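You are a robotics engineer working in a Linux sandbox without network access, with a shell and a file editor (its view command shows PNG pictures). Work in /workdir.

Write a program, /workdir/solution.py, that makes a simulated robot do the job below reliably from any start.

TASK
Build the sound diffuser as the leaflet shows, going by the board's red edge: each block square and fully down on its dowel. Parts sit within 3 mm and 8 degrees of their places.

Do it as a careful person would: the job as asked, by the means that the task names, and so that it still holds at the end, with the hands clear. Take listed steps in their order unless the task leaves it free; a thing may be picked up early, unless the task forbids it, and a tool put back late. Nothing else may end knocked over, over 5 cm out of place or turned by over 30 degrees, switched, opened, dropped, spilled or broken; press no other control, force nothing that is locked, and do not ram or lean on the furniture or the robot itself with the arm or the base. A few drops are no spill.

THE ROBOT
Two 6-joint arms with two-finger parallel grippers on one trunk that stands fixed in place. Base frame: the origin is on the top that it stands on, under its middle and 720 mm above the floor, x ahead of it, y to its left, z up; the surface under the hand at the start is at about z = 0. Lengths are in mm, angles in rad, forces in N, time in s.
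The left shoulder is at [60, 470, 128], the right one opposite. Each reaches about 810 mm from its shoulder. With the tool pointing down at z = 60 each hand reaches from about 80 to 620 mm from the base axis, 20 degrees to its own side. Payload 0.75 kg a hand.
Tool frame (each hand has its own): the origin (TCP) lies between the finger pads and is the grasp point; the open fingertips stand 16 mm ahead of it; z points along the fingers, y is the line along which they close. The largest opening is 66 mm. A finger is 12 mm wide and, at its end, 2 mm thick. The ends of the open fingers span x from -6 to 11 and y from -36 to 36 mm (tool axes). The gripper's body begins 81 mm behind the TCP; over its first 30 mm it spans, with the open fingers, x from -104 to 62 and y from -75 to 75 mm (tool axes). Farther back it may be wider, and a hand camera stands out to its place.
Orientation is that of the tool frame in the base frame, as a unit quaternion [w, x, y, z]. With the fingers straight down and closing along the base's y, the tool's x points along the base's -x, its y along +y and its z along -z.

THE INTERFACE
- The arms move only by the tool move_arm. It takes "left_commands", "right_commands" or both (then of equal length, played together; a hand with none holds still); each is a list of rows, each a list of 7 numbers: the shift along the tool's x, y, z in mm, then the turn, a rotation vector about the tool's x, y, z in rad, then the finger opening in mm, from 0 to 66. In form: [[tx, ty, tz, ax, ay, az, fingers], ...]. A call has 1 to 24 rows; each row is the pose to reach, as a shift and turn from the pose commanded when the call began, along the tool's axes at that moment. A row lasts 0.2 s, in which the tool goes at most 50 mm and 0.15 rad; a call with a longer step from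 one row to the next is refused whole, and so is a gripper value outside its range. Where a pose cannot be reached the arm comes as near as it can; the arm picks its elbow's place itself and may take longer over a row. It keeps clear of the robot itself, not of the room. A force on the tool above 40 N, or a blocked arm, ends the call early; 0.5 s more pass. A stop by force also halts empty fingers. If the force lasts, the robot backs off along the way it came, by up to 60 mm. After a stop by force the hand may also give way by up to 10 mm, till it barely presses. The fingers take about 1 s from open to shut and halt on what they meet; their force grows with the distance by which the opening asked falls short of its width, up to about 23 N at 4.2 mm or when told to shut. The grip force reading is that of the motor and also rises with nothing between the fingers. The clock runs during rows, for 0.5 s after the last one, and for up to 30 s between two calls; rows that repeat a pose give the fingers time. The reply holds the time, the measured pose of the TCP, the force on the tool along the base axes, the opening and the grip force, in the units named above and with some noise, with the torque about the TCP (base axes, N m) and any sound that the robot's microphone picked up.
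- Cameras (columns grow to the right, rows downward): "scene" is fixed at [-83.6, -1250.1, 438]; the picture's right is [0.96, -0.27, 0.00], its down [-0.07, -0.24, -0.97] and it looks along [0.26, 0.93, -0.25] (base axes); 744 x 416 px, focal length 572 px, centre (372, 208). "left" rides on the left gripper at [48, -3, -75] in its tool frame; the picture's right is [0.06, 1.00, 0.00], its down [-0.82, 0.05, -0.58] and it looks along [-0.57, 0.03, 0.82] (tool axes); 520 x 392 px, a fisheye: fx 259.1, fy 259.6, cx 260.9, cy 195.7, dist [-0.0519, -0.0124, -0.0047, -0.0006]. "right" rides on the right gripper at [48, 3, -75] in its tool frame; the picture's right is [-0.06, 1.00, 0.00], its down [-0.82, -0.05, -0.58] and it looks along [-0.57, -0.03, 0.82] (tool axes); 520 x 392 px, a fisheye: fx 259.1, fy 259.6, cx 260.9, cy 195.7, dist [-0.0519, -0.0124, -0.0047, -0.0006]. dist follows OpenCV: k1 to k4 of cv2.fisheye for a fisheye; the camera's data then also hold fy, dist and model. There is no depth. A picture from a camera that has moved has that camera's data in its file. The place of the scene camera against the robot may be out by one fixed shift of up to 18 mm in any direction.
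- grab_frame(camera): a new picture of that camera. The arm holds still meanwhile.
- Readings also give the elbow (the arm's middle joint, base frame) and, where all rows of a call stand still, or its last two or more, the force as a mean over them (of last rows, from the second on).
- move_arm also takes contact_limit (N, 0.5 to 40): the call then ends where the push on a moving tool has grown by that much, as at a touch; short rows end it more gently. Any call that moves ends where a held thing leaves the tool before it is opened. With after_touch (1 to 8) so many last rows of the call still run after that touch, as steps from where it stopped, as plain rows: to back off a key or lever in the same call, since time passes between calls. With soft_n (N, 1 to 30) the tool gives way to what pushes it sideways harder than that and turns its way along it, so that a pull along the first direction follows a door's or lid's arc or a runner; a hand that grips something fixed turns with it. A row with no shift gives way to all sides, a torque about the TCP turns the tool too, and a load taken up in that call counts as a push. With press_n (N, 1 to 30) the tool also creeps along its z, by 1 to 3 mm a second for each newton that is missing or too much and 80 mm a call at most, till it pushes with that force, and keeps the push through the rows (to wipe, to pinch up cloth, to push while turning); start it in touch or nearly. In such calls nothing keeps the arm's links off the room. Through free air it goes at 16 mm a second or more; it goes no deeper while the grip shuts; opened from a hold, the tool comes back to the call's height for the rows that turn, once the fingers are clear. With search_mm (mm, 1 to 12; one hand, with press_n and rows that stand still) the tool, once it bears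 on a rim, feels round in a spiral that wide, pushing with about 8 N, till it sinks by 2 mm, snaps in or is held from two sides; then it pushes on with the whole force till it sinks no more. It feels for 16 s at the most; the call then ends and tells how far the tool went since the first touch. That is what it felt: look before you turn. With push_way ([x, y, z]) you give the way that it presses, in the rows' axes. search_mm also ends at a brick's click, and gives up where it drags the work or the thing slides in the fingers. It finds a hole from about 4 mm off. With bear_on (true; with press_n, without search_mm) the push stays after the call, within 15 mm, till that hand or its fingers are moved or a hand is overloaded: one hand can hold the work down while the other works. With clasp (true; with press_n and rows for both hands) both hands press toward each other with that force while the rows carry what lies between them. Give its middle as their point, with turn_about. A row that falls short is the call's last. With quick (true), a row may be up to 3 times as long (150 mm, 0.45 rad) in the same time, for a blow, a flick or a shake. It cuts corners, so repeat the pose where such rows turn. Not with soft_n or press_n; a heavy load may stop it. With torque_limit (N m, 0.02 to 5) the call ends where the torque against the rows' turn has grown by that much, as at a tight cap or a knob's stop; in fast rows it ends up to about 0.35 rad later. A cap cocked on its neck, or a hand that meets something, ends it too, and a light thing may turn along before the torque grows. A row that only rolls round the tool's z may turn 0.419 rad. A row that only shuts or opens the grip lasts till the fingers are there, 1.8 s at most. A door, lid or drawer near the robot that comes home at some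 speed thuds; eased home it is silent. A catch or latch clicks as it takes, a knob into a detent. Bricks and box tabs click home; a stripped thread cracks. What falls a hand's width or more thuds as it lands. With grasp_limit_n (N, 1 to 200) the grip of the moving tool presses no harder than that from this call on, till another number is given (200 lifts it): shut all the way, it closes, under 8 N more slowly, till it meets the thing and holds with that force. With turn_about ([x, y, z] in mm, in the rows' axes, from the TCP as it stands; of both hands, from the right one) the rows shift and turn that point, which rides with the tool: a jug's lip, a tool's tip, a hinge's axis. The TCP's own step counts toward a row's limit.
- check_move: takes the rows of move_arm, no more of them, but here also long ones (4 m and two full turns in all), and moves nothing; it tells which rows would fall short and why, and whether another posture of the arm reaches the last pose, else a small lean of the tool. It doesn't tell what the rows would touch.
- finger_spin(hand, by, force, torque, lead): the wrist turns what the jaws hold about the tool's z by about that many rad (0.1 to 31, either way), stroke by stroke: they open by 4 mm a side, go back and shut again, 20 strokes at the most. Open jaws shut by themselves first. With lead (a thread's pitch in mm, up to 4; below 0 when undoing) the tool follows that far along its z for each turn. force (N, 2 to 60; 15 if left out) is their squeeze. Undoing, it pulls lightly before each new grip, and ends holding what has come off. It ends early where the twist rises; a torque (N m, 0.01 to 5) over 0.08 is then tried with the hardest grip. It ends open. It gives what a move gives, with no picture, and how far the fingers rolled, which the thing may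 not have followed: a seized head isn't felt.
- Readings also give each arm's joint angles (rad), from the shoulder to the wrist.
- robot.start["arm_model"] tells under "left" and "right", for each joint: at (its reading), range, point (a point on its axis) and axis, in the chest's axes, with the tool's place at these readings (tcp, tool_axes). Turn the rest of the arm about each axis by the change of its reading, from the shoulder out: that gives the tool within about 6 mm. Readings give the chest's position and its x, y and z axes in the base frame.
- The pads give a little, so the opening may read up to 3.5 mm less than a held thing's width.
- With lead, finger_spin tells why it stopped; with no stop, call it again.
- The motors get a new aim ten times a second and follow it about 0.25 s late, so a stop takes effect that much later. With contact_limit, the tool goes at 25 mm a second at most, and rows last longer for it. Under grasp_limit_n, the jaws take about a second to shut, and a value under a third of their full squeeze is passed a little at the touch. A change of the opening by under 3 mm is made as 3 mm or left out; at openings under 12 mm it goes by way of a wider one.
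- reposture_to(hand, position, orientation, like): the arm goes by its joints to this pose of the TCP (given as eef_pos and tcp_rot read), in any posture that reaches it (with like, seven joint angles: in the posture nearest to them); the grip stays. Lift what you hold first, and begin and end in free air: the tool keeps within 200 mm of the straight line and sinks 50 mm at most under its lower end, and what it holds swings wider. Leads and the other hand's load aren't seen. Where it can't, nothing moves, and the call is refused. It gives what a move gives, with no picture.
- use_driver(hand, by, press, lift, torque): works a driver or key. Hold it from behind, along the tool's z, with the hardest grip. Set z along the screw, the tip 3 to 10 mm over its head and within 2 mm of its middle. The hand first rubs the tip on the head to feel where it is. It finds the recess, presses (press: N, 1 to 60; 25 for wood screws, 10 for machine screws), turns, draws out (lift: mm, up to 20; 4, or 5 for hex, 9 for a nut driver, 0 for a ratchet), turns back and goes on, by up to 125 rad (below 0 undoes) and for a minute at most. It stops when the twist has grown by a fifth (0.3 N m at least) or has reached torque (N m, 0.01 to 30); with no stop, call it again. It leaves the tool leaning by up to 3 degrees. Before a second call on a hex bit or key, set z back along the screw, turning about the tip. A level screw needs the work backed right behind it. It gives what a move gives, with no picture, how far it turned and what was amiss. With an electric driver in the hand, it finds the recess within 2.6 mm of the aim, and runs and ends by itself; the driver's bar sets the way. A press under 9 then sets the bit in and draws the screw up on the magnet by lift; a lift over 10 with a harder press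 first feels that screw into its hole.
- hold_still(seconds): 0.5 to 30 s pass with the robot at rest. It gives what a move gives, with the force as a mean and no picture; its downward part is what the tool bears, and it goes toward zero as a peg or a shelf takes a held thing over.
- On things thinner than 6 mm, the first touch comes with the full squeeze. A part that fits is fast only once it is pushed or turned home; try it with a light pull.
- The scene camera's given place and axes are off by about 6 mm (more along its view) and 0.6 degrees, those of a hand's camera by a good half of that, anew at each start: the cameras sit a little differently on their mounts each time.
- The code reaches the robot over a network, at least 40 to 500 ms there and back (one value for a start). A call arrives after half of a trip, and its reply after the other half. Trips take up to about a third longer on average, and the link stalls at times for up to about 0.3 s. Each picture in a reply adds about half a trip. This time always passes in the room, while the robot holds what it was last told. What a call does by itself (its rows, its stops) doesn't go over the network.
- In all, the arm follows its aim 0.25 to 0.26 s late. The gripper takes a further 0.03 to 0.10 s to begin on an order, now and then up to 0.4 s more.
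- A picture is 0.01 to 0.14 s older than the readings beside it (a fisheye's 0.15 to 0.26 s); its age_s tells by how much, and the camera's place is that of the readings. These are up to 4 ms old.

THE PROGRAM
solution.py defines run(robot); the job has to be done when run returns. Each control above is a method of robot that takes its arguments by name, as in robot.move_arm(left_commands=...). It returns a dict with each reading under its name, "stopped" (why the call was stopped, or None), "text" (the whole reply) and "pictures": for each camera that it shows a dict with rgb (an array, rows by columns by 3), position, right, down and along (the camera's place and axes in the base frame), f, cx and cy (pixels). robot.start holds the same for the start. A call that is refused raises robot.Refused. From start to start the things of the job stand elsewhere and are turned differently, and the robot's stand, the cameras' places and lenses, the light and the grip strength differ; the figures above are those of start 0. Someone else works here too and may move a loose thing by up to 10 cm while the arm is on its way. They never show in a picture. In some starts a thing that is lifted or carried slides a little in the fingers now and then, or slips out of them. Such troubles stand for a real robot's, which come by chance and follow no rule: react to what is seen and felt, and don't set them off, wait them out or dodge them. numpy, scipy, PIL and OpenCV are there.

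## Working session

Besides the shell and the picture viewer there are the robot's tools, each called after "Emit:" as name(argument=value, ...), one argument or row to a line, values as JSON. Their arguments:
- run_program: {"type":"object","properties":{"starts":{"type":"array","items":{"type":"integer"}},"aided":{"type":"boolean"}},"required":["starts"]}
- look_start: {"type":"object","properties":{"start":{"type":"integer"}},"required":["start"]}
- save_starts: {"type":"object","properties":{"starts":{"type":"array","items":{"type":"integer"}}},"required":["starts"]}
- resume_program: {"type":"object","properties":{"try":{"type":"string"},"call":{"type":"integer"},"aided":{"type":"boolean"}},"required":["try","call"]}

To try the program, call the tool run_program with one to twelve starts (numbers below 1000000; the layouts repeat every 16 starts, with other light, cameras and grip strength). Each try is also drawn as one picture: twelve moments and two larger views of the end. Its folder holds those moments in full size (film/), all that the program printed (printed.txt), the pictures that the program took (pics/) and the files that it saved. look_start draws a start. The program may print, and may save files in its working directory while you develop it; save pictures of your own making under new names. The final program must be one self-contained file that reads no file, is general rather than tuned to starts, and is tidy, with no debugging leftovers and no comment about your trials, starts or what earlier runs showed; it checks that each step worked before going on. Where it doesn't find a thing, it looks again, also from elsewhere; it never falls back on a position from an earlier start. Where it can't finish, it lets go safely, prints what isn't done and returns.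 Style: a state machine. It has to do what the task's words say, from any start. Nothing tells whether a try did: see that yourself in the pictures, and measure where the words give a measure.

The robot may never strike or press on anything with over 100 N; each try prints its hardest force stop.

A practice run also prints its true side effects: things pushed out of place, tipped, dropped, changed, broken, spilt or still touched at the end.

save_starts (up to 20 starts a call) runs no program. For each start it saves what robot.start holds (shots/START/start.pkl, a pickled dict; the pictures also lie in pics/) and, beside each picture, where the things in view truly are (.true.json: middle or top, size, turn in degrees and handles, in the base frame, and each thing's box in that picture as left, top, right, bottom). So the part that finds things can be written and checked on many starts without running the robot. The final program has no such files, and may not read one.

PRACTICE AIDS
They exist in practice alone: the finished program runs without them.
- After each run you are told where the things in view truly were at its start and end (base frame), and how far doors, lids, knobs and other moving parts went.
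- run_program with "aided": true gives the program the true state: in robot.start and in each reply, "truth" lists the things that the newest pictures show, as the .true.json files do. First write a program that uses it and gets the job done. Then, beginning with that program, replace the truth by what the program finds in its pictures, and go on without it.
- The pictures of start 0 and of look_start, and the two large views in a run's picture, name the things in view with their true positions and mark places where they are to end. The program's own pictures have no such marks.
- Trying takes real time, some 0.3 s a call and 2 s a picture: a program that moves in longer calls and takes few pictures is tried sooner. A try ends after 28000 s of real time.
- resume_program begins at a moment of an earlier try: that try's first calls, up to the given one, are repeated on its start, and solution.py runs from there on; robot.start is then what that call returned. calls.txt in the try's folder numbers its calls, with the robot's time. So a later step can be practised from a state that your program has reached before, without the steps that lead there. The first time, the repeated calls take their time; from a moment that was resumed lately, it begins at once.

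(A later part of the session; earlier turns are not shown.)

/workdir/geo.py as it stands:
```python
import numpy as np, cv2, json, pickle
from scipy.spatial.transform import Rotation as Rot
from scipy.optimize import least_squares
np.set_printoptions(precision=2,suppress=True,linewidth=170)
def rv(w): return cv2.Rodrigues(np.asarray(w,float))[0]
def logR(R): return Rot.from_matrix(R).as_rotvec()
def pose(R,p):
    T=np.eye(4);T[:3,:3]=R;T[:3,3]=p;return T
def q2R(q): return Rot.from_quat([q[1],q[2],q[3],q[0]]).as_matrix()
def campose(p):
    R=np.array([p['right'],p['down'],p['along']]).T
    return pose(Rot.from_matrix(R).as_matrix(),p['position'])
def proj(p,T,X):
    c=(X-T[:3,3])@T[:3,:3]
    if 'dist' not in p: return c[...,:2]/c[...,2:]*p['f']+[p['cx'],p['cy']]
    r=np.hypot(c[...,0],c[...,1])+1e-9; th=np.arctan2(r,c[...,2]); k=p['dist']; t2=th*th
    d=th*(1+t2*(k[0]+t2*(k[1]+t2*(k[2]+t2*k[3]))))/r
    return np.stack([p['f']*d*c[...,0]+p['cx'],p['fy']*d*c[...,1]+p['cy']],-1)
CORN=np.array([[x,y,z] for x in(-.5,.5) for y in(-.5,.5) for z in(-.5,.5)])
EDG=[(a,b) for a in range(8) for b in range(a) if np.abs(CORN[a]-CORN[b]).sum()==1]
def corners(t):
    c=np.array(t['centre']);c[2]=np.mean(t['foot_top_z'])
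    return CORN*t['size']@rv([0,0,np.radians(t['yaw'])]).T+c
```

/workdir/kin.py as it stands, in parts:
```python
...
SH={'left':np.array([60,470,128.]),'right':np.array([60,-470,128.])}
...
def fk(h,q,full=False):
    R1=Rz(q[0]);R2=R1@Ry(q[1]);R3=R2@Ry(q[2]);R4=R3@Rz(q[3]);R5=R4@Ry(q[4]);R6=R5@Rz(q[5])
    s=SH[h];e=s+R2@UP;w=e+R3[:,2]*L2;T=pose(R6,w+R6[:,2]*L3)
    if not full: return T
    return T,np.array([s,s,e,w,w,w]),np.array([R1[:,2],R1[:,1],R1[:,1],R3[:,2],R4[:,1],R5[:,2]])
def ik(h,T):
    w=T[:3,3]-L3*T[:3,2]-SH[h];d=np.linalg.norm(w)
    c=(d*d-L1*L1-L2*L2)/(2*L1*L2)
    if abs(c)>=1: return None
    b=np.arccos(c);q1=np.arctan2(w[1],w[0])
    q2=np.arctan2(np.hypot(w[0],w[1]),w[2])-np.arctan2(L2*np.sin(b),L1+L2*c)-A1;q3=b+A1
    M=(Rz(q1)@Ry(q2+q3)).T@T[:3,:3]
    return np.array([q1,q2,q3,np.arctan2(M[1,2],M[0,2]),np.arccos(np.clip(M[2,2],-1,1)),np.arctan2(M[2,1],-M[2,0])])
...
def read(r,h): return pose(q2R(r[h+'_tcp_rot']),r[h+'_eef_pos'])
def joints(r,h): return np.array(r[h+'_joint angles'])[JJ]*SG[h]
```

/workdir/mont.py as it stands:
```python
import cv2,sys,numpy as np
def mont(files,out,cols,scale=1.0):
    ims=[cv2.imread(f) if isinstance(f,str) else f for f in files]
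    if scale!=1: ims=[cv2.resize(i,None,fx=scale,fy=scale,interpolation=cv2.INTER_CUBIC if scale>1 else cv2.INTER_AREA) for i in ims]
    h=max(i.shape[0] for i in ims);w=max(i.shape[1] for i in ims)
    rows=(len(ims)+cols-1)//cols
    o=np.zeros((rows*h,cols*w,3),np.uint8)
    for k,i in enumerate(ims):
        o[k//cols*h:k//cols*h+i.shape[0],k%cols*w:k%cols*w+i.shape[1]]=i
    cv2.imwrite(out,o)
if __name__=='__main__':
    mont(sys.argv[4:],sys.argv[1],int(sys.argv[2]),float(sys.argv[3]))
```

```bash
cd /workdir && cat > t3.py <<'E'
from kin import *
import sys
np.set_printoptions(precision=1,suppress=True,linewidth=200,formatter={'float':lambda x:'%6.1f'%x})
st,log=pickle.load(open('runs/004_start0/log.pkl','rb'))
pq=None
for l in log:
    if l[0]=='go' and l[1]=='left':
        h=l[1];r=l[3];qc=ik(h,l[2]);q=joints(r,h);T,P,A=fk(h,q,True)
        tau=np.cross(A,T[:3,3]-P)@np.array(r[h+'_contact_force'])/1000+A@r[h+'_ft_torque']
        print('%.2f'%qc[2],np.clip(1000*(qc-pq),-99,99) if pq is not None else '',1000*(q-qc),tau*10,read(r,h)[:3,3]-l[2][:3,3]);pq=qc
print([l[3]['left_eef_pos'] for l in log if l[0]=='go' and l[1]=='right'][:30])
E
python3 t3.py; grep -n -A22 '^t:' runs/004_start0/printed.txt | head -24
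```

```text
1.95  [  -2.3   -4.4    1.0   -9.0   -8.2    1.1] [  -3.0   -1.5  -15.7   -2.6   -9.1   -0.3] [  -0.4   -2.3    0.9]
1.79 [ -99.0   99.0  -99.0   63.0  -99.0  -99.0] [   3.3  -11.6    8.0   -9.0    7.0    5.2] [   3.1    4.2   19.5    1.3   11.7    0.6] [  -2.9    2.1    1.9]
1.48 [ -86.6   99.0  -99.0   21.0   99.0  -99.0] [   5.9  -14.0    7.9   -9.1    1.2   13.8] [   2.2    5.6   21.8    0.1   13.0    0.5] [  -1.2    2.9    3.6]
1.36 [ -99.0  -99.0  -99.0   99.0   99.0   99.0] [   6.0   -1.9   19.8   -1.2  -10.8   -4.2] [   1.5    5.4   -3.6    0.1   -6.5   -0.6] [   0.6    2.3   -5.0]
2.03 [  99.0  -99.0   99.0  -73.2  -99.0  -58.9] [  -5.3   -0.4   -4.1   -3.1   -4.4   -1.3] [  -2.8   -1.8  -14.4   -0.5   -6.7   -0.3] [  -0.0   -2.8    1.0]
2.05 [  99.0   74.8   20.5  -99.0  -99.0  -99.0] [   0.9  -15.2    4.4  -11.3   -4.7   21.1] [  -1.5   -5.3   -5.1    0.2    0.9    0.7] [  -1.4   -1.5    2.9]
1.08 [ -99.0   99.0  -99.0   99.0   99.0   99.0] [   1.2  -17.9   20.4   -4.8   -8.8  -14.2] [   6.4    3.4   15.2   -0.9    9.0   -0.2] [  -1.4    3.0    1.2]
1.61 [  99.0  -99.0   99.0  -99.0  -99.0  -99.0] [   4.8   -5.3    4.8   -3.4   -6.9    4.9] [   0.7    0.2  -18.1    1.2  -11.5    0.9] [   0.6    0.5    0.1]
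1.66 [ -99.0   99.0   55.3  -99.0  -73.0   99.0] [   2.0  -17.1    8.5    3.9  -10.9   -6.6] [   2.4   -6.9   -6.6    0.9    0.2   -1.0] [   0.8    1.8    3.1]
2.21 [  99.0  -99.0   99.0   99.0   99.0   99.0] [  -0.2  -16.0    8.6   -6.7  -13.0   -0.1] [  -2.2   -0.8   -8.7   -3.8   -4.1   -0.6] [  -1.2   -0.6   -0.8]
1.30 [  99.0   99.0  -99.0   99.0   99.0   99.0] [   0.8  -15.6   18.7  -13.4   -8.3    0.1] [   3.6   -0.2   14.6   -0.0    8.3   -0.4] [  -3.7   -0.2   -0.3]
1.37 [ -99.0   70.7   68.0   18.0  -26.0  -76.7] [   0.5   -9.3    9.7    2.6   -7.3   -2.2] [   3.4    1.2   16.8   -0.5    8.6    0.9] [  -0.1    1.5    0.5]
1.84 [  99.0  -99.0   99.0  -99.0  -99.0  -99.0] [   9.7  -11.0   13.5   -6.4   -8.1   19.8] [  -1.4    1.1   -8.8   -0.7   -5.4    0.6] [  -1.1    1.3   -1.1]
0.76 [ -99.0   99.0  -99.0   99.0  -12.1  -61.7] [   2.4  -18.3   18.5   -5.8   -4.9   -9.5] [   0.4   12.8   28.3   -0.3   22.7   -0.1] [  -1.0    2.5    3.8]
1.30 [ -99.0  -99.0   99.0  -99.0   -2.0   99.0] [  -2.9   -1.7    8.5    4.0   -6.0  -12.4] [   4.6   -1.1  -22.1    1.0  -17.0   -1.1] [  -0.4    0.5   -2.0]
1.65 [  99.0  -99.0   99.0   87.2  -99.0   99.0] [  -2.5    4.3    0.9    0.8   -1.4   -7.4] [  -1.4   -4.7  -21.3   -0.9  -12.1   -0.3] [  -0.5   -0.8   -1.9]
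1.56 [ -99.0   56.7  -82.9   48.4   99.0  -99.0] [  -0.4  -17.4   20.8    4.5  -12.2    1.4] [  -0.8    8.0   24.0   -0.6   12.9    0.6] [  -1.0    3.5    0.5]
1.03 [  10.7   99.0  -99.0   56.8   49.9  -99.0] [  -4.1  -15.3   23.8    3.7   -8.1    3.5] [   0.3    1.3   18.4   -0.6   15.7    0.6] [  -2.4    2.5    0.5]
1.59 [ -99.0  -99.0   99.0   99.0  -43.1  -99.0] [   0.8    0.9    9.8    4.1   -7.0   -5.1] [  -3.5    1.4  -18.1    1.8  -14.5    0.4] [   0.8    1.2   -2.8]
0.90 [  99.0   99.0  -99.0  -99.0   99.0   99.0] [  -2.5   -6.5    4.6    5.4   -0.6   -6.0] [   2.4   12.4   26.8    0.7   19.0   -0.9] [  -0.9    0.3    2.5]
1.29 [ -46.7  -99.0   99.0  -99.0  -99.0   99.0] [  -0.8    7.5    2.9    7.3   -2.5   -8.1] [   3.9    1.2  -18.1   -0.1  -15.2   -0.6] [   1.2   -0.1   -5.2]
1.55 [  91.4  -99.0   99.0   82.6   99.0   99.0] [  -3.2    1.6    5.4   -6.3   -6.8   -1.7] [  -2.4    3.8  -14.1   -2.4  -12.5   -0.8] [  -2.1   -1.6   -1.9]
1.27 [ -94.8   99.0  -99.0  -18.3  -99.0  -99.0] [   2.7  -14.1   17.0   -1.9    2.4    6.7] [  -4.1   10.0   24.2   -0.7   15.7    0.5] [  -1.1    4.1    1.7]
1.68 [ -99.0  -99.0   99.0   99.0   16.1  -99.0] [   5.4    6.0   -0.9    1.8   -3.7   10.5] [  -2.6   -0.1  -20.9    1.0  -15.2    0.4] [   2.8    0.0   -1.3]
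1.61 [  99.0   99.0  -74.7  -99.0   99.0   99.0] [  -2.5  -16.7   17.8   -6.7  -10.9   -5.1] [  -1.3    3.0   18.1   -2.4   10.8   -0.9] [  -4.1    0.5    1.1]
1.49 [ -99.0   83.7  -99.0   59.0  -99.0  -99.0] [   5.4  -13.4   13.8   -6.8   -1.7    7.2] [   4.3    2.1   18.0    0.8   12.8    0.3] [   0.1    4.5    1.6]
1.35 [  99.0   -8.5  -99.0  -99.0   99.0   99.0] [  -0.5   -7.9    7.9   -3.6   -0.4   -0.3] [  -6.2    3.6   20.3    1.0   13.7   -1.0] [  -2.0    0.8    1.5]
1.65 [ -99.0  -99.0   99.0   99.0  -99.0  -99.0] [   4.9   -3.1    7.1    3.1   -5.2   -0.0] [  -1.4   -1.8  -11.6   -0.2   -6.8    0.6] [   1.5    1.8   -0.8]
1.67 [ -19.3   68.8   19.6   12.1   18.9  -99.0] [   6.2  -18.0    3.4    3.0   -7.1    3.8] [   1.7   -8.7   -7.0    1.4   -0.5    0.8] [   3.1    1.5    6.7]
0.92 [  99.0   99.0  -99.0  -99.0   99.0   99.0] [  -0.0   -3.8   -4.3    2.7    8.8   -1.9] [  -6.2   11.0   26.7   -1.7   20.2   -0.8] [  -0.3    0.9    2.9]
1.35 [  99.0  -99.0   99.0  -85.8   99.0  -99.0] [  -3.0    7.4    5.3   -2.5  -11.2    9.8] [   0.4    1.4  -15.8    0.3  -13.3    0.7] [  -0.1   -1.9   -4.3]
0.79 [ -99.0   99.0  -99.0   99.0  -66.5   94.2] [   0.2  -34.9   46.7    2.3  -14.7   -5.4] [   1.7   11.8   28.3   -0.8   22.7   -0.8] [  -2.5    5.7    4.1]
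1.81 [  99.0  -99.0   99.0  -99.0  -99.0   99.0] [  -5.6   -5.6    8.0    4.2   -4.1  -11.6] [   0.4   -1.7  -20.0   -1.9  -11.7   -0.4] [  -2.7    0.5   -0.7]
1.57 [ -99.0   99.0  -99.0   99.0   99.0  -99.0] [   6.8  -12.8   13.3   -4.3   -5.7    1.5] [   5.1    5.5   18.1    0.2   10.4    0.5] [   1.0    3.9    1.6]
1.41 [  99.0   99.0  -99.0  -99.0   99.0   99.0] [  -0.9  -12.9   11.5   -6.4   -8.1    3.3] [   0.6    4.3   18.3    1.2   10.4   -1.0] [  -2.5    0.2    1.3]
1.31 [ -99.0   56.1  -99.0   28.6  -99.0   99.0] [   2.0    8.0   16.8   -3.0    4.7   -7.2] [   3.2    8.1   22.9    0.2   14.3   -1.1] [  -3.0    3.8   -8.4]
1.31 [  30.0    0.0    0.0    0.0    0.0    0.0] [  -6.0   10.0   13.8    2.0    2.7   -3.2] [  -3.7    3.4   18.3   -1.9   12.4   -0.7] [  -4.4    1.8   -8.4]
1.31 [ -30.0    0.0    0.0   -0.0    0.0   -0.0] [   4.0   10.0   13.8    2.0    4.7   -3.2] [   0.3    8.6   20.5    0.5   11.8   -0.2] [  -0.6    4.4   -8.6]
1.31 [ -30.0   -0.0    0.0    0.0    0.0   -0.0] [   6.0   12.0   11.8    2.0    2.7   -3.2] [   2.2    3.0    6.4    1.5    3.8   -0.1] [   0.3    4.0   -8.7]
1.31 [  30.0    0.0   -0.0   -0.0    0.0    0.0] [  -3.0   10.0   11.8    2.0   -0.3   -0.2] [  -5.0   -3.9   -1.4   -1.8    1.1   -0.6] [  -2.7    1.6   -8.5]
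1.31 [   0.0   30.0    0.0    0.0    0.0    0.0] [  -3.0    4.0   13.8   -2.0   -2.3    1.8] [  -1.3   -1.6    3.4   -0.5    4.0   -0.7] [  -2.7    1.3   -5.7]
1.31 [  -0.0  -30.0    0.0   -0.0    0.0   -0.0] [  -3.0   34.0   11.8   -0.0    2.7    1.8] [  -1.4   12.9    4.9   -1.1   -3.1   -0.7] [  -2.9    1.8  -19.0]
1.31 [   0.0  -30.0    0.0    0.0    0.0    0.0] [  -3.0   36.0    7.8    3.0    6.7    1.8] [   1.4   15.2    6.1   -0.0   -3.4    0.0] [  -1.7    1.4  -19.5]
1.31 [   0.0   30.0    0.0   -0.0    0.0   -0.0] [  -2.0    6.0    7.8    3.0   -4.3    1.8] [  -1.1   -8.7   -4.9    0.1    1.0   -0.0] [  -1.2    0.6   -5.4]
1.34 [   0.0   -0.0   30.0   -0.0    0.0    0.0] [  -2.0   10.0    0.8    0.0    2.7    1.8] [   2.3   -5.8   -8.1    1.1   -3.0   -0.5] [  -1.2   -0.0   -4.7]
1.31 [  -0.0    0.0  -30.0    0.0    0.0   -0.0] [  -2.0   10.0   20.8    2.0    0.7    1.8] [  -2.9   11.1   18.9   -2.4    9.6   -0.4] [  -3.4    3.6  -10.4]
1.28 [   0.0    0.0  -30.0   -0.0    0.0    0.0] [  -2.0   10.0   17.8    2.0    4.7    1.8] [   0.5    7.5   18.6   -0.6   11.1   -0.9] [  -3.4    3.3  -10.0]
1.31 [  -0.0   -0.0   30.0    0.0    0.0   -0.0] [  -2.0   10.0    4.8   -0.0    2.7    1.8] [  -0.4   -8.5  -11.1   -1.0   -4.2   -0.7] [  -1.4    0.8   -5.8]
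1.31 [   0.0   -0.0    0.0   30.0    0.0    0.0] [  -2.0   10.0    4.8   -6.0    4.7    1.8] [  -1.6   -4.0    2.2   -1.4    3.1   -0.2] [  -2.8    0.5   -6.2]
1.31 [  -0.0    0.0   -0.0  -30.0    0.0   -0.0] [  -2.0   10.0    4.8    3.0    6.7    1.8] [  -2.0   -0.2   13.1   -0.3   10.2   -0.2] [  -1.3    1.7   -6.5]
1.31 [   0.0   -0.0    0.0  -30.0    0.0    0.0] [  -2.0   12.0    4.8    7.0    0.7   -0.2] [   0.5   -3.5   -5.5    1.1   -2.2    0.7] [  -0.1    1.5   -6.5]
1.31 [  -0.0    0.0   -0.0   30.0    0.0   -0.0] [  -2.0   12.0    6.8   -2.0   -0.3   -0.2] [   0.6   -6.1   -9.1   -0.2   -3.7    0.2] [  -1.4    0.2   -7.0]
1.31 [   0.0   -0.0    0.0   -0.0   30.0    0.0] [  -2.0   12.0    6.8    2.0   -4.3   -0.2] [  -0.7   -6.8  -10.3   -0.5   -5.1   -0.1] [  -0.7    0.3   -7.0]
1.31 [  -0.0    0.0   -0.0    0.0  -30.0   -0.0] [  -2.0   12.0    7.8    2.0    0.7   -0.2] [   1.2   -8.8   -5.8   -0.5    0.5   -0.3] [  -1.4    1.3   -7.7]
1.31 [   0.0   -0.0    0.0   -0.0  -30.0    0.0] [  -2.0   12.0    7.8    0.0    4.7   -0.2] [  -1.2   -0.8    3.9   -0.2    4.0   -0.1] [  -2.1    1.9   -7.7]
1.31 [  -0.0    0.0   -0.0    0.0   30.0   -0.0] [  -2.0   12.0    7.8   -0.0    0.7   -0.2] [  -2.5   -1.8    1.7   -2.0    2.1   -0.4] [  -1.6    1.0   -7.8]
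1.31 [   0.0   -0.0    0.0   -0.0    0.0   30.0] [  -2.0   12.0    7.8    3.0    0.7  -11.2] [  -0.8    2.7   10.5   -0.8    6.5   -0.4] [  -1.2    1.5   -7.8]
1.31 [  -0.0    0.0   -0.0    0.0    0.0  -30.0] [  -2.0   12.0    7.8    3.0   -2.3    8.8] [  -0.1   -3.5   -1.7    1.1    0.6    0.6] [  -0.7    1.3   -8.0]
1.31 [   0.0   -0.0    0.0   -0.0    0.0  -30.0] [  -2.0   12.0    7.8    2.0    2.7    8.8] [   2.8    0.5   12.1    0.9    8.8    0.7] [  -1.6    1.4   -7.9]
1.31 [  -0.0    0.0   -0.0    0.0    0.0   30.0] [  -2.0   12.0    7.8    2.0   -0.3   -8.2] [   2.6   -3.0   -1.6    1.3    0.8   -0.3] [  -1.0    1.1   -8.1]
1.31 [   0.0    0.0    0.0    0.0    0.0    0.0] [  -2.0   12.0    7.8    2.0    4.7   -3.2] [  -0.1    6.8   14.6   -0.1    7.6   -0.2] [  -1.5    1.9   -8.0]
1.31 [   0.0    0.0    0.0    0.0    0.0    0.0] [  -2.0   13.0    7.8    2.0    2.7   -3.2] [   2.5    0.0    9.8    1.1    8.1   -0.6] [  -1.2    1.6   -8.0]
1.31 [   0.0    0.0    0.0    0.0    0.0    0.0] [  -2.0   13.0    7.8    2.0   -0.3   -3.2] [   2.1    0.8   -0.3    1.4   -0.4    0.2] [  -0.7    1.2   -8.4]
1.31 [   0.0    0.0    0.0    0.0    0.0    0.0] [   0.0   13.0    6.8    2.0    2.7   -3.2] [   0.8   -1.3    5.6    0.8    5.0   -0.2] [  -0.9    1.5   -8.2]
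1.95 [  99.0  -99.0   99.0    0.0   99.0  -99.0] [ -10.3   12.6    1.0    2.0   -1.2   -3.9] [  -0.3    0.0  -10.6   -0.6   -6.9   -0.5] [  -0.3   -2.7   -3.5]
[[259.3, 327.9, 230.8], [259.6, 327.5, 226.4], [259.4, 327.7, 226.3], [259.3, 327.8, 226.1], [259.2, 328.0, 226.0], [259.1, 328.2, 225.9], [258.9, 328.3, 225.9], [258.9, 328.4, 225.9], [258.8, 328.5, 225.9], [258.8, 328.6, 225.9], [258.7, 328.7, 225.9], [258.7, 328.8, 225.9], [258.7, 328.8, 226.0], [258.6, 328.9, 226.2], [258.6, 328.9, 226.2], [258.6, 328.9, 226.2], [258.6, 329.0, 226.2], [258.5, 329.0, 226.3], [258.5, 329.1, 226.3], [258.5, 329.1, 226.4], [258.5, 329.1, 226.4], [258.5, 329.1, 226.4], [258.5, 329.2, 226.4], [258.5, 329.2, 226.4], [258.5, 329.2, 226.4], [258.5, 329.2, 226.5], [258.5, 329.2, 226.5], [258.5, 329.2, 226.5], [258.5, 329.2, 226.5], [258.5, 329.3, 226.5]]
37:t: 94.8
38-left_eef_pos: [327.0, 93.8, 136.6]
39-left_tcp_rot: [-0.014, 0.495, 0.869, 0.004]
40-left_contact_force: [-3.7, 6.0, -1.8]
41-left_ft_torque: [0.0, 0.07, 0.11]
42-left_grip_width: 66.0
43-left_finger_force: 0.1
44-left_joint angles: [0.951, 0.396, 0.0, 1.328, 0.003, 1.447, -0.087]
45-left_elbow: [159.0, 331.1, 382.0]
46-right_eef_pos: [258.1, -329.5, 230.8]
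47-right_tcp_rot: [0.002, -0.257, 0.966, 0.003]
48-right_contact_force: [-0.7, 0.4, 0.4]
49-right_ft_torque: [-0.02, 0.0, -0.02]
50-right_grip_width: 66.0
51-right_finger_force: 0.1
52-right_joint angles: [0.613, -0.387, 0.0, 1.951, 0.003, 1.574, 0.093]
53-right_elbow: [12.0, -503.1, 428.2]
54-chest position: [-0.1, 0.0, 128.0]
55-chest axes: [[1.0, 0.0, 0.0], [0.0, 1.0, 0.0], [0.0, 0.0, 1.0]]
56-go left [341.  98. 145.] err [-4.4  1.8 -8.4] [-6. 10. 14.  2.  3. -3.] None [-4.7, 4.7, -1.0] 95.7 []
57-go left [330.  90. 145.] err [-0.6  4.4 -8.6] [ 4. 10. 14.  2.  5. -3.] None [-3.5, 4.9, -2.0] 96.9 []
58-go left [318.  82. 145.] err [ 0.3  4.  -8.7] [ 6. 12. 12.  2.  3. -3.] None [-0.6, 1.7, -0.6] 98.0 []
59-go left [330.  90. 145.] err [-2.7  1.6 -8.5] [-3. 10. 12.  2. -0. -0.] None [-1.2, -0.4, 0.9] 99.2 []
--
```

```bash
cd /workdir && cat > t4.py <<'E'
from kin import *
from mont import mont
st,log=pickle.load(open('runs/004_start0/log.pkl','rb'))
P=[(log[i-1][3],l[3]['pictures']['left']) for i,l in enumerate(log) if l[0]=='pic' and l[1]=='left']
ims=[]
for r,p in P[-4:-1]:
    print(r['left_grip_width'],r['left_finger_force']);ims.append(p['rgb'][...,::-1])
A=np.array([p['rgb'][...,::-1] for r,p in P[:34]]).astype(float)
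ims.append(np.clip(A.mean(0)*1.8,0,255).astype(np.uint8))
mont(ims,'v/a.png',2,1.9)
from geo import campose
np.set_printoptions(precision=4)
for h in SH:
  for s in (0,2,7):
    st,log=pickle.load(open(f'runs/004_start{s}/log.pkl','rb'))
    M=[np.linalg.inv(read(log[i-1][3],h))@campose(l[3]['pictures'][h]) for i,l in enumerate(log) if l[0]=='pic' and l[1]==h]
    print(h,s,np.median(M,0)[:3].T.ravel(),np.std(M,0)[:3,3])
E
python3 t4.py
```

```text
49.9 0.2
37.9 0.1
0.0 18.3
left 0 [  0.0593   0.9982   0.0011  -0.8166   0.0492  -0.5752  -0.5742   0.0332   0.818   47.7678  -3.1899 -74.6163] [0.2314 0.1827 0.165 ]
left 2 [  0.0609   0.9981   0.0004  -0.817    0.0499  -0.5745  -0.5735   0.0346   0.8185  47.5854  -2.9375 -74.5976] [0.2169 0.314  0.133 ]
left 7 [  0.0595   0.9982  -0.      -0.8167   0.0486  -0.575   -0.5739   0.034    0.8182  47.9573  -2.4375 -74.5738] [0.348  0.2133 0.1515]
right 0 [ -0.0604   0.9982  -0.0003  -0.817   -0.0497  -0.5745  -0.5734  -0.0345   0.8185  48.0344   2.9772 -74.9693] [0.1878 0.1665 0.1752]
right 2 [ -0.0589   0.9983  -0.0005  -0.8167  -0.0484  -0.575   -0.574   -0.0335   0.8181  48.1571   2.8358 -75.0833] [0.2203 0.1719 0.2706]
right 7 [ -0.0599   0.9982   0.0003  -0.8165  -0.049   -0.5753  -0.5743  -0.0348   0.8179  47.959    2.6777 -75.1373] [0.1816 0.2188 0.2276]
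```

View /workdir/v/a.png

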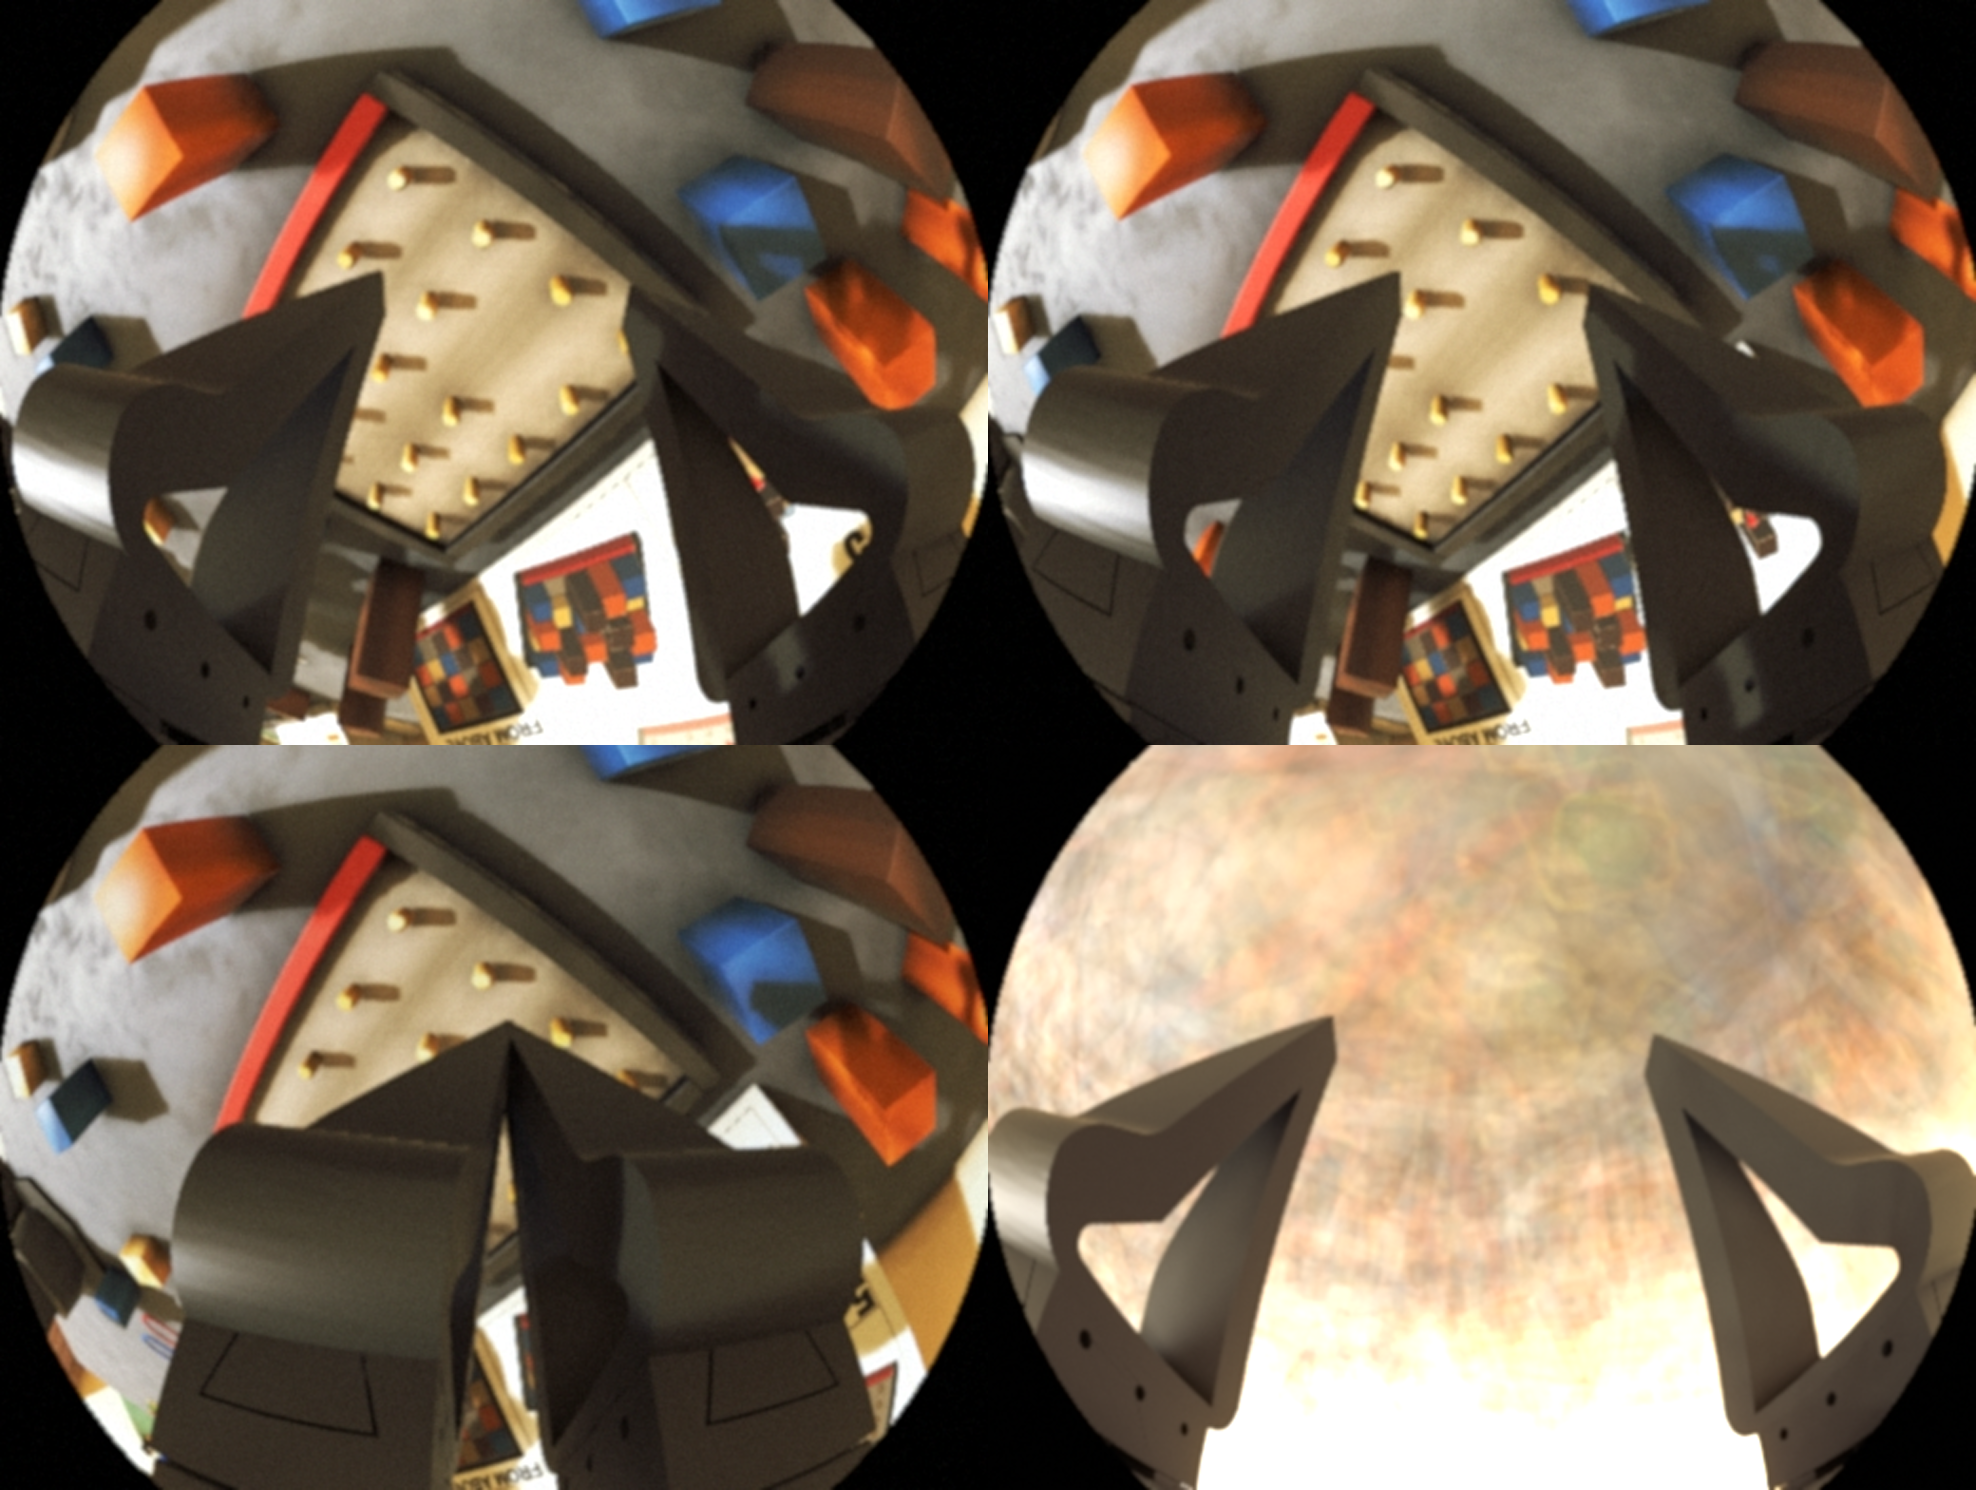

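```bash
cd /workdir && cat > t5.py <<'E'
from kin import *
from geo import proj,campose
from scipy.optimize import least_squares
np.set_printoptions(precision=1,suppress=True,linewidth=200)
st,log=pickle.load(open('runs/004_start0/log.pkl','rb'))
p=st['pictures']['left']
M=np.linalg.inv(read(st,'left'))@campose(p)
# finger features at openings 66,50,38,0 (montage px)
off=[(988,745),(0,0),(988,0),(0,745)];op=[66,50,38,0]
F={'Ltip':(-1,[(1334,1017),(381,272),(1399,272),(507,1021)]),'Ltip2':(-1,[(1336,1056),(384,315),(1400,315),None]),'Rtip':(1,[(1654,1034),(629,285),(1588,283),(507,1021)]),'Rtip2':(1,[(1646,1072),(623,325),(1583,325),None]),
'Lbase':(-1,[(1225,1428),(287,700),(1308,708),None]),'Rbase':(1,[(1742,1435),(714,703),(1668,710),None]),
'Lhole':(-1,[(1085,1338),(150,620),(1189,640),None]),'Lbarrel':(-1,[(1085,1125),(150,390),(1195,388),(480,1150)]),'Lbarrel2':(-1,[None,(48,365),(1065,368),(225,1122)])}
for k,(s,U) in F.items():
    def res(x): return np.concatenate([proj(p,M,x+[0,s*o/2,0])-((np.array(u)-f+.5)/1.9-.5) for u,f,o in zip(U,off,op) if u])
    r=least_squares(res,[0,0,-20.]);print(k,r.x,r.fun)
# exposure
for s in (0,2,7):
  st,log=pickle.load(open(f'runs/004_start{s}/log.pkl','rb'))
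  for h in SH:
    P=[l[3]['pictures'][h]['rgb'] for l in log if l[0]=='pic' and l[1]==h][:34:3]
    print(s,h,[tuple(np.median(a[300:330,60:75].reshape(-1,3),0).astype(int).tolist()) for a in P])
a=cv2.imread('runs/003_start3/pics/017_left.png')[...,::-1]
for n,(x,y) in dict(floor=(1470,330),floorsh=(1340,50),dowel=(1417,60),dowel2=(1408,272),red=(1240,150),frame=(1690,150),frame2=(1450,470),table=(1350,530),tsh=(1490,510),spec=(1100,250),blue=(1430,595),blue2=(1440,540),orange=(1410,685),orange2=(1415,640),brown=(1590,650),brown2=(1590,570),yellow=(1290,635),yellow2=(1285,612)).items():
    x=int((x-988)/1.9);y=int(y/1.9);print(n,a[y-1:y+2,x-1:x+2].mean((0,1)))
E
python3 t5.py
```

```text
Ltip [ 8.5  0.8 15. ] [-0.6 -0.4  0.7 -0.1  0.2  0.2 -0.3  0.3]
Ltip2 [-1.   0.7 14.7] [-0.   0.8  0.  -0.7  0.  -0.2]
Rtip [ 9.1  0.7 13.9] [-0.5  0.   0.1  0.2  0.5 -0.1 -0.2 -0.1]
Rtip2 [ 0.5  0.6 12.5] [-0.   0.6 -0.1  0.2  0.1 -0.8]
Lbase [-22.2  -5.1 -59.1] [ 0.5  1.1 -1.5 -0.8  1.  -0.3]
Rbase [-22.9   9.4 -58.9] [ 0.2  0.6 -0.2 -0.4 -0.  -0.2]
Lhole [ 12.6  -6.4 -63.7] [-0.1  0.3  0.  -0.1  0.1 -0.1]
Lbarrel [ 28.8  -3.5 -51. ] [-2.3 -0.6  0.8 -2.7  1.6  1.2 -0.6  1.6]
Lbarrel2 [ 28.6 -22.  -49.3] [ 0.3 -0.4 -0.2 -0.6 -0.   0.8]
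0 left [(50, 40, 31), (40, 32, 27), (54, 44, 33), (47, 39, 30), (43, 34, 28), (39, 32, 27), (45, 36, 29), (37, 30, 26), (43, 35, 29), (41, 34, 29), (39, 33, 28), (42, 34, 28)]
0 right [(54, 48, 40), (53, 48, 39), (51, 45, 36), (42, 33, 27), (35, 28, 23), (43, 34, 28), (41, 32, 25), (38, 30, 24), (40, 33, 26), (37, 29, 22), (40, 33, 29), (55, 48, 39)]
2 left [(36, 27, 21), (36, 28, 23), (38, 30, 24), (39, 31, 25), (33, 26, 22), (31, 24, 19), (36, 27, 21), (36, 28, 23), (35, 27, 22), (29, 23, 20), (31, 23, 18), (38, 30, 25)]
2 right [(41, 31, 25), (34, 26, 22), (33, 25, 22), (52, 45, 35), (33, 25, 20), (48, 41, 33), (37, 27, 21), (49, 42, 34), (40, 30, 23), (38, 29, 23), (38, 30, 25), (31, 23, 19)]
7 left [(40, 31, 25), (35, 28, 23), (36, 27, 21), (32, 25, 19), (32, 25, 21), (33, 25, 21), (26, 20, 17), (39, 30, 26), (36, 28, 22), (29, 22, 18), (37, 28, 23), (31, 24, 20)]
7 right [(34, 25, 19), (30, 19, 15), (37, 27, 22), (40, 30, 23), (42, 29, 21), (38, 27, 23), (27, 19, 16), (37, 27, 20), (46, 36, 30), (41, 31, 25), (40, 29, 24), (32, 24, 20)]
floor [159.4 131.8  91.8]
floorsh [96.3 72.9 44.8]
dowel [255.  238.2 127.6]
dowel2 [222.1 170.9  79.3]
red [254.8  86.6  67.1]
frame [59.4 51.1 39.3]
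frame2 [54.4 47.4 38.2]
table [126.2 121.1 110.1]
tsh [38.3 31.1 26.8]
spec [190.7 188.9 191.4]
blue [ 71.2  92.2 137.4]
blue2 [29.7 35.1 37.9]
orange [248.9 128.3  50.1]
orange2 [126.3  52.4  20.2]
brown [101.9  68.9  45.1]
brown2 [52.9 31.2 21. ]
yellow [252.6 205.3 100.7]
yellow2 [83.8 58.8 32.6]
```

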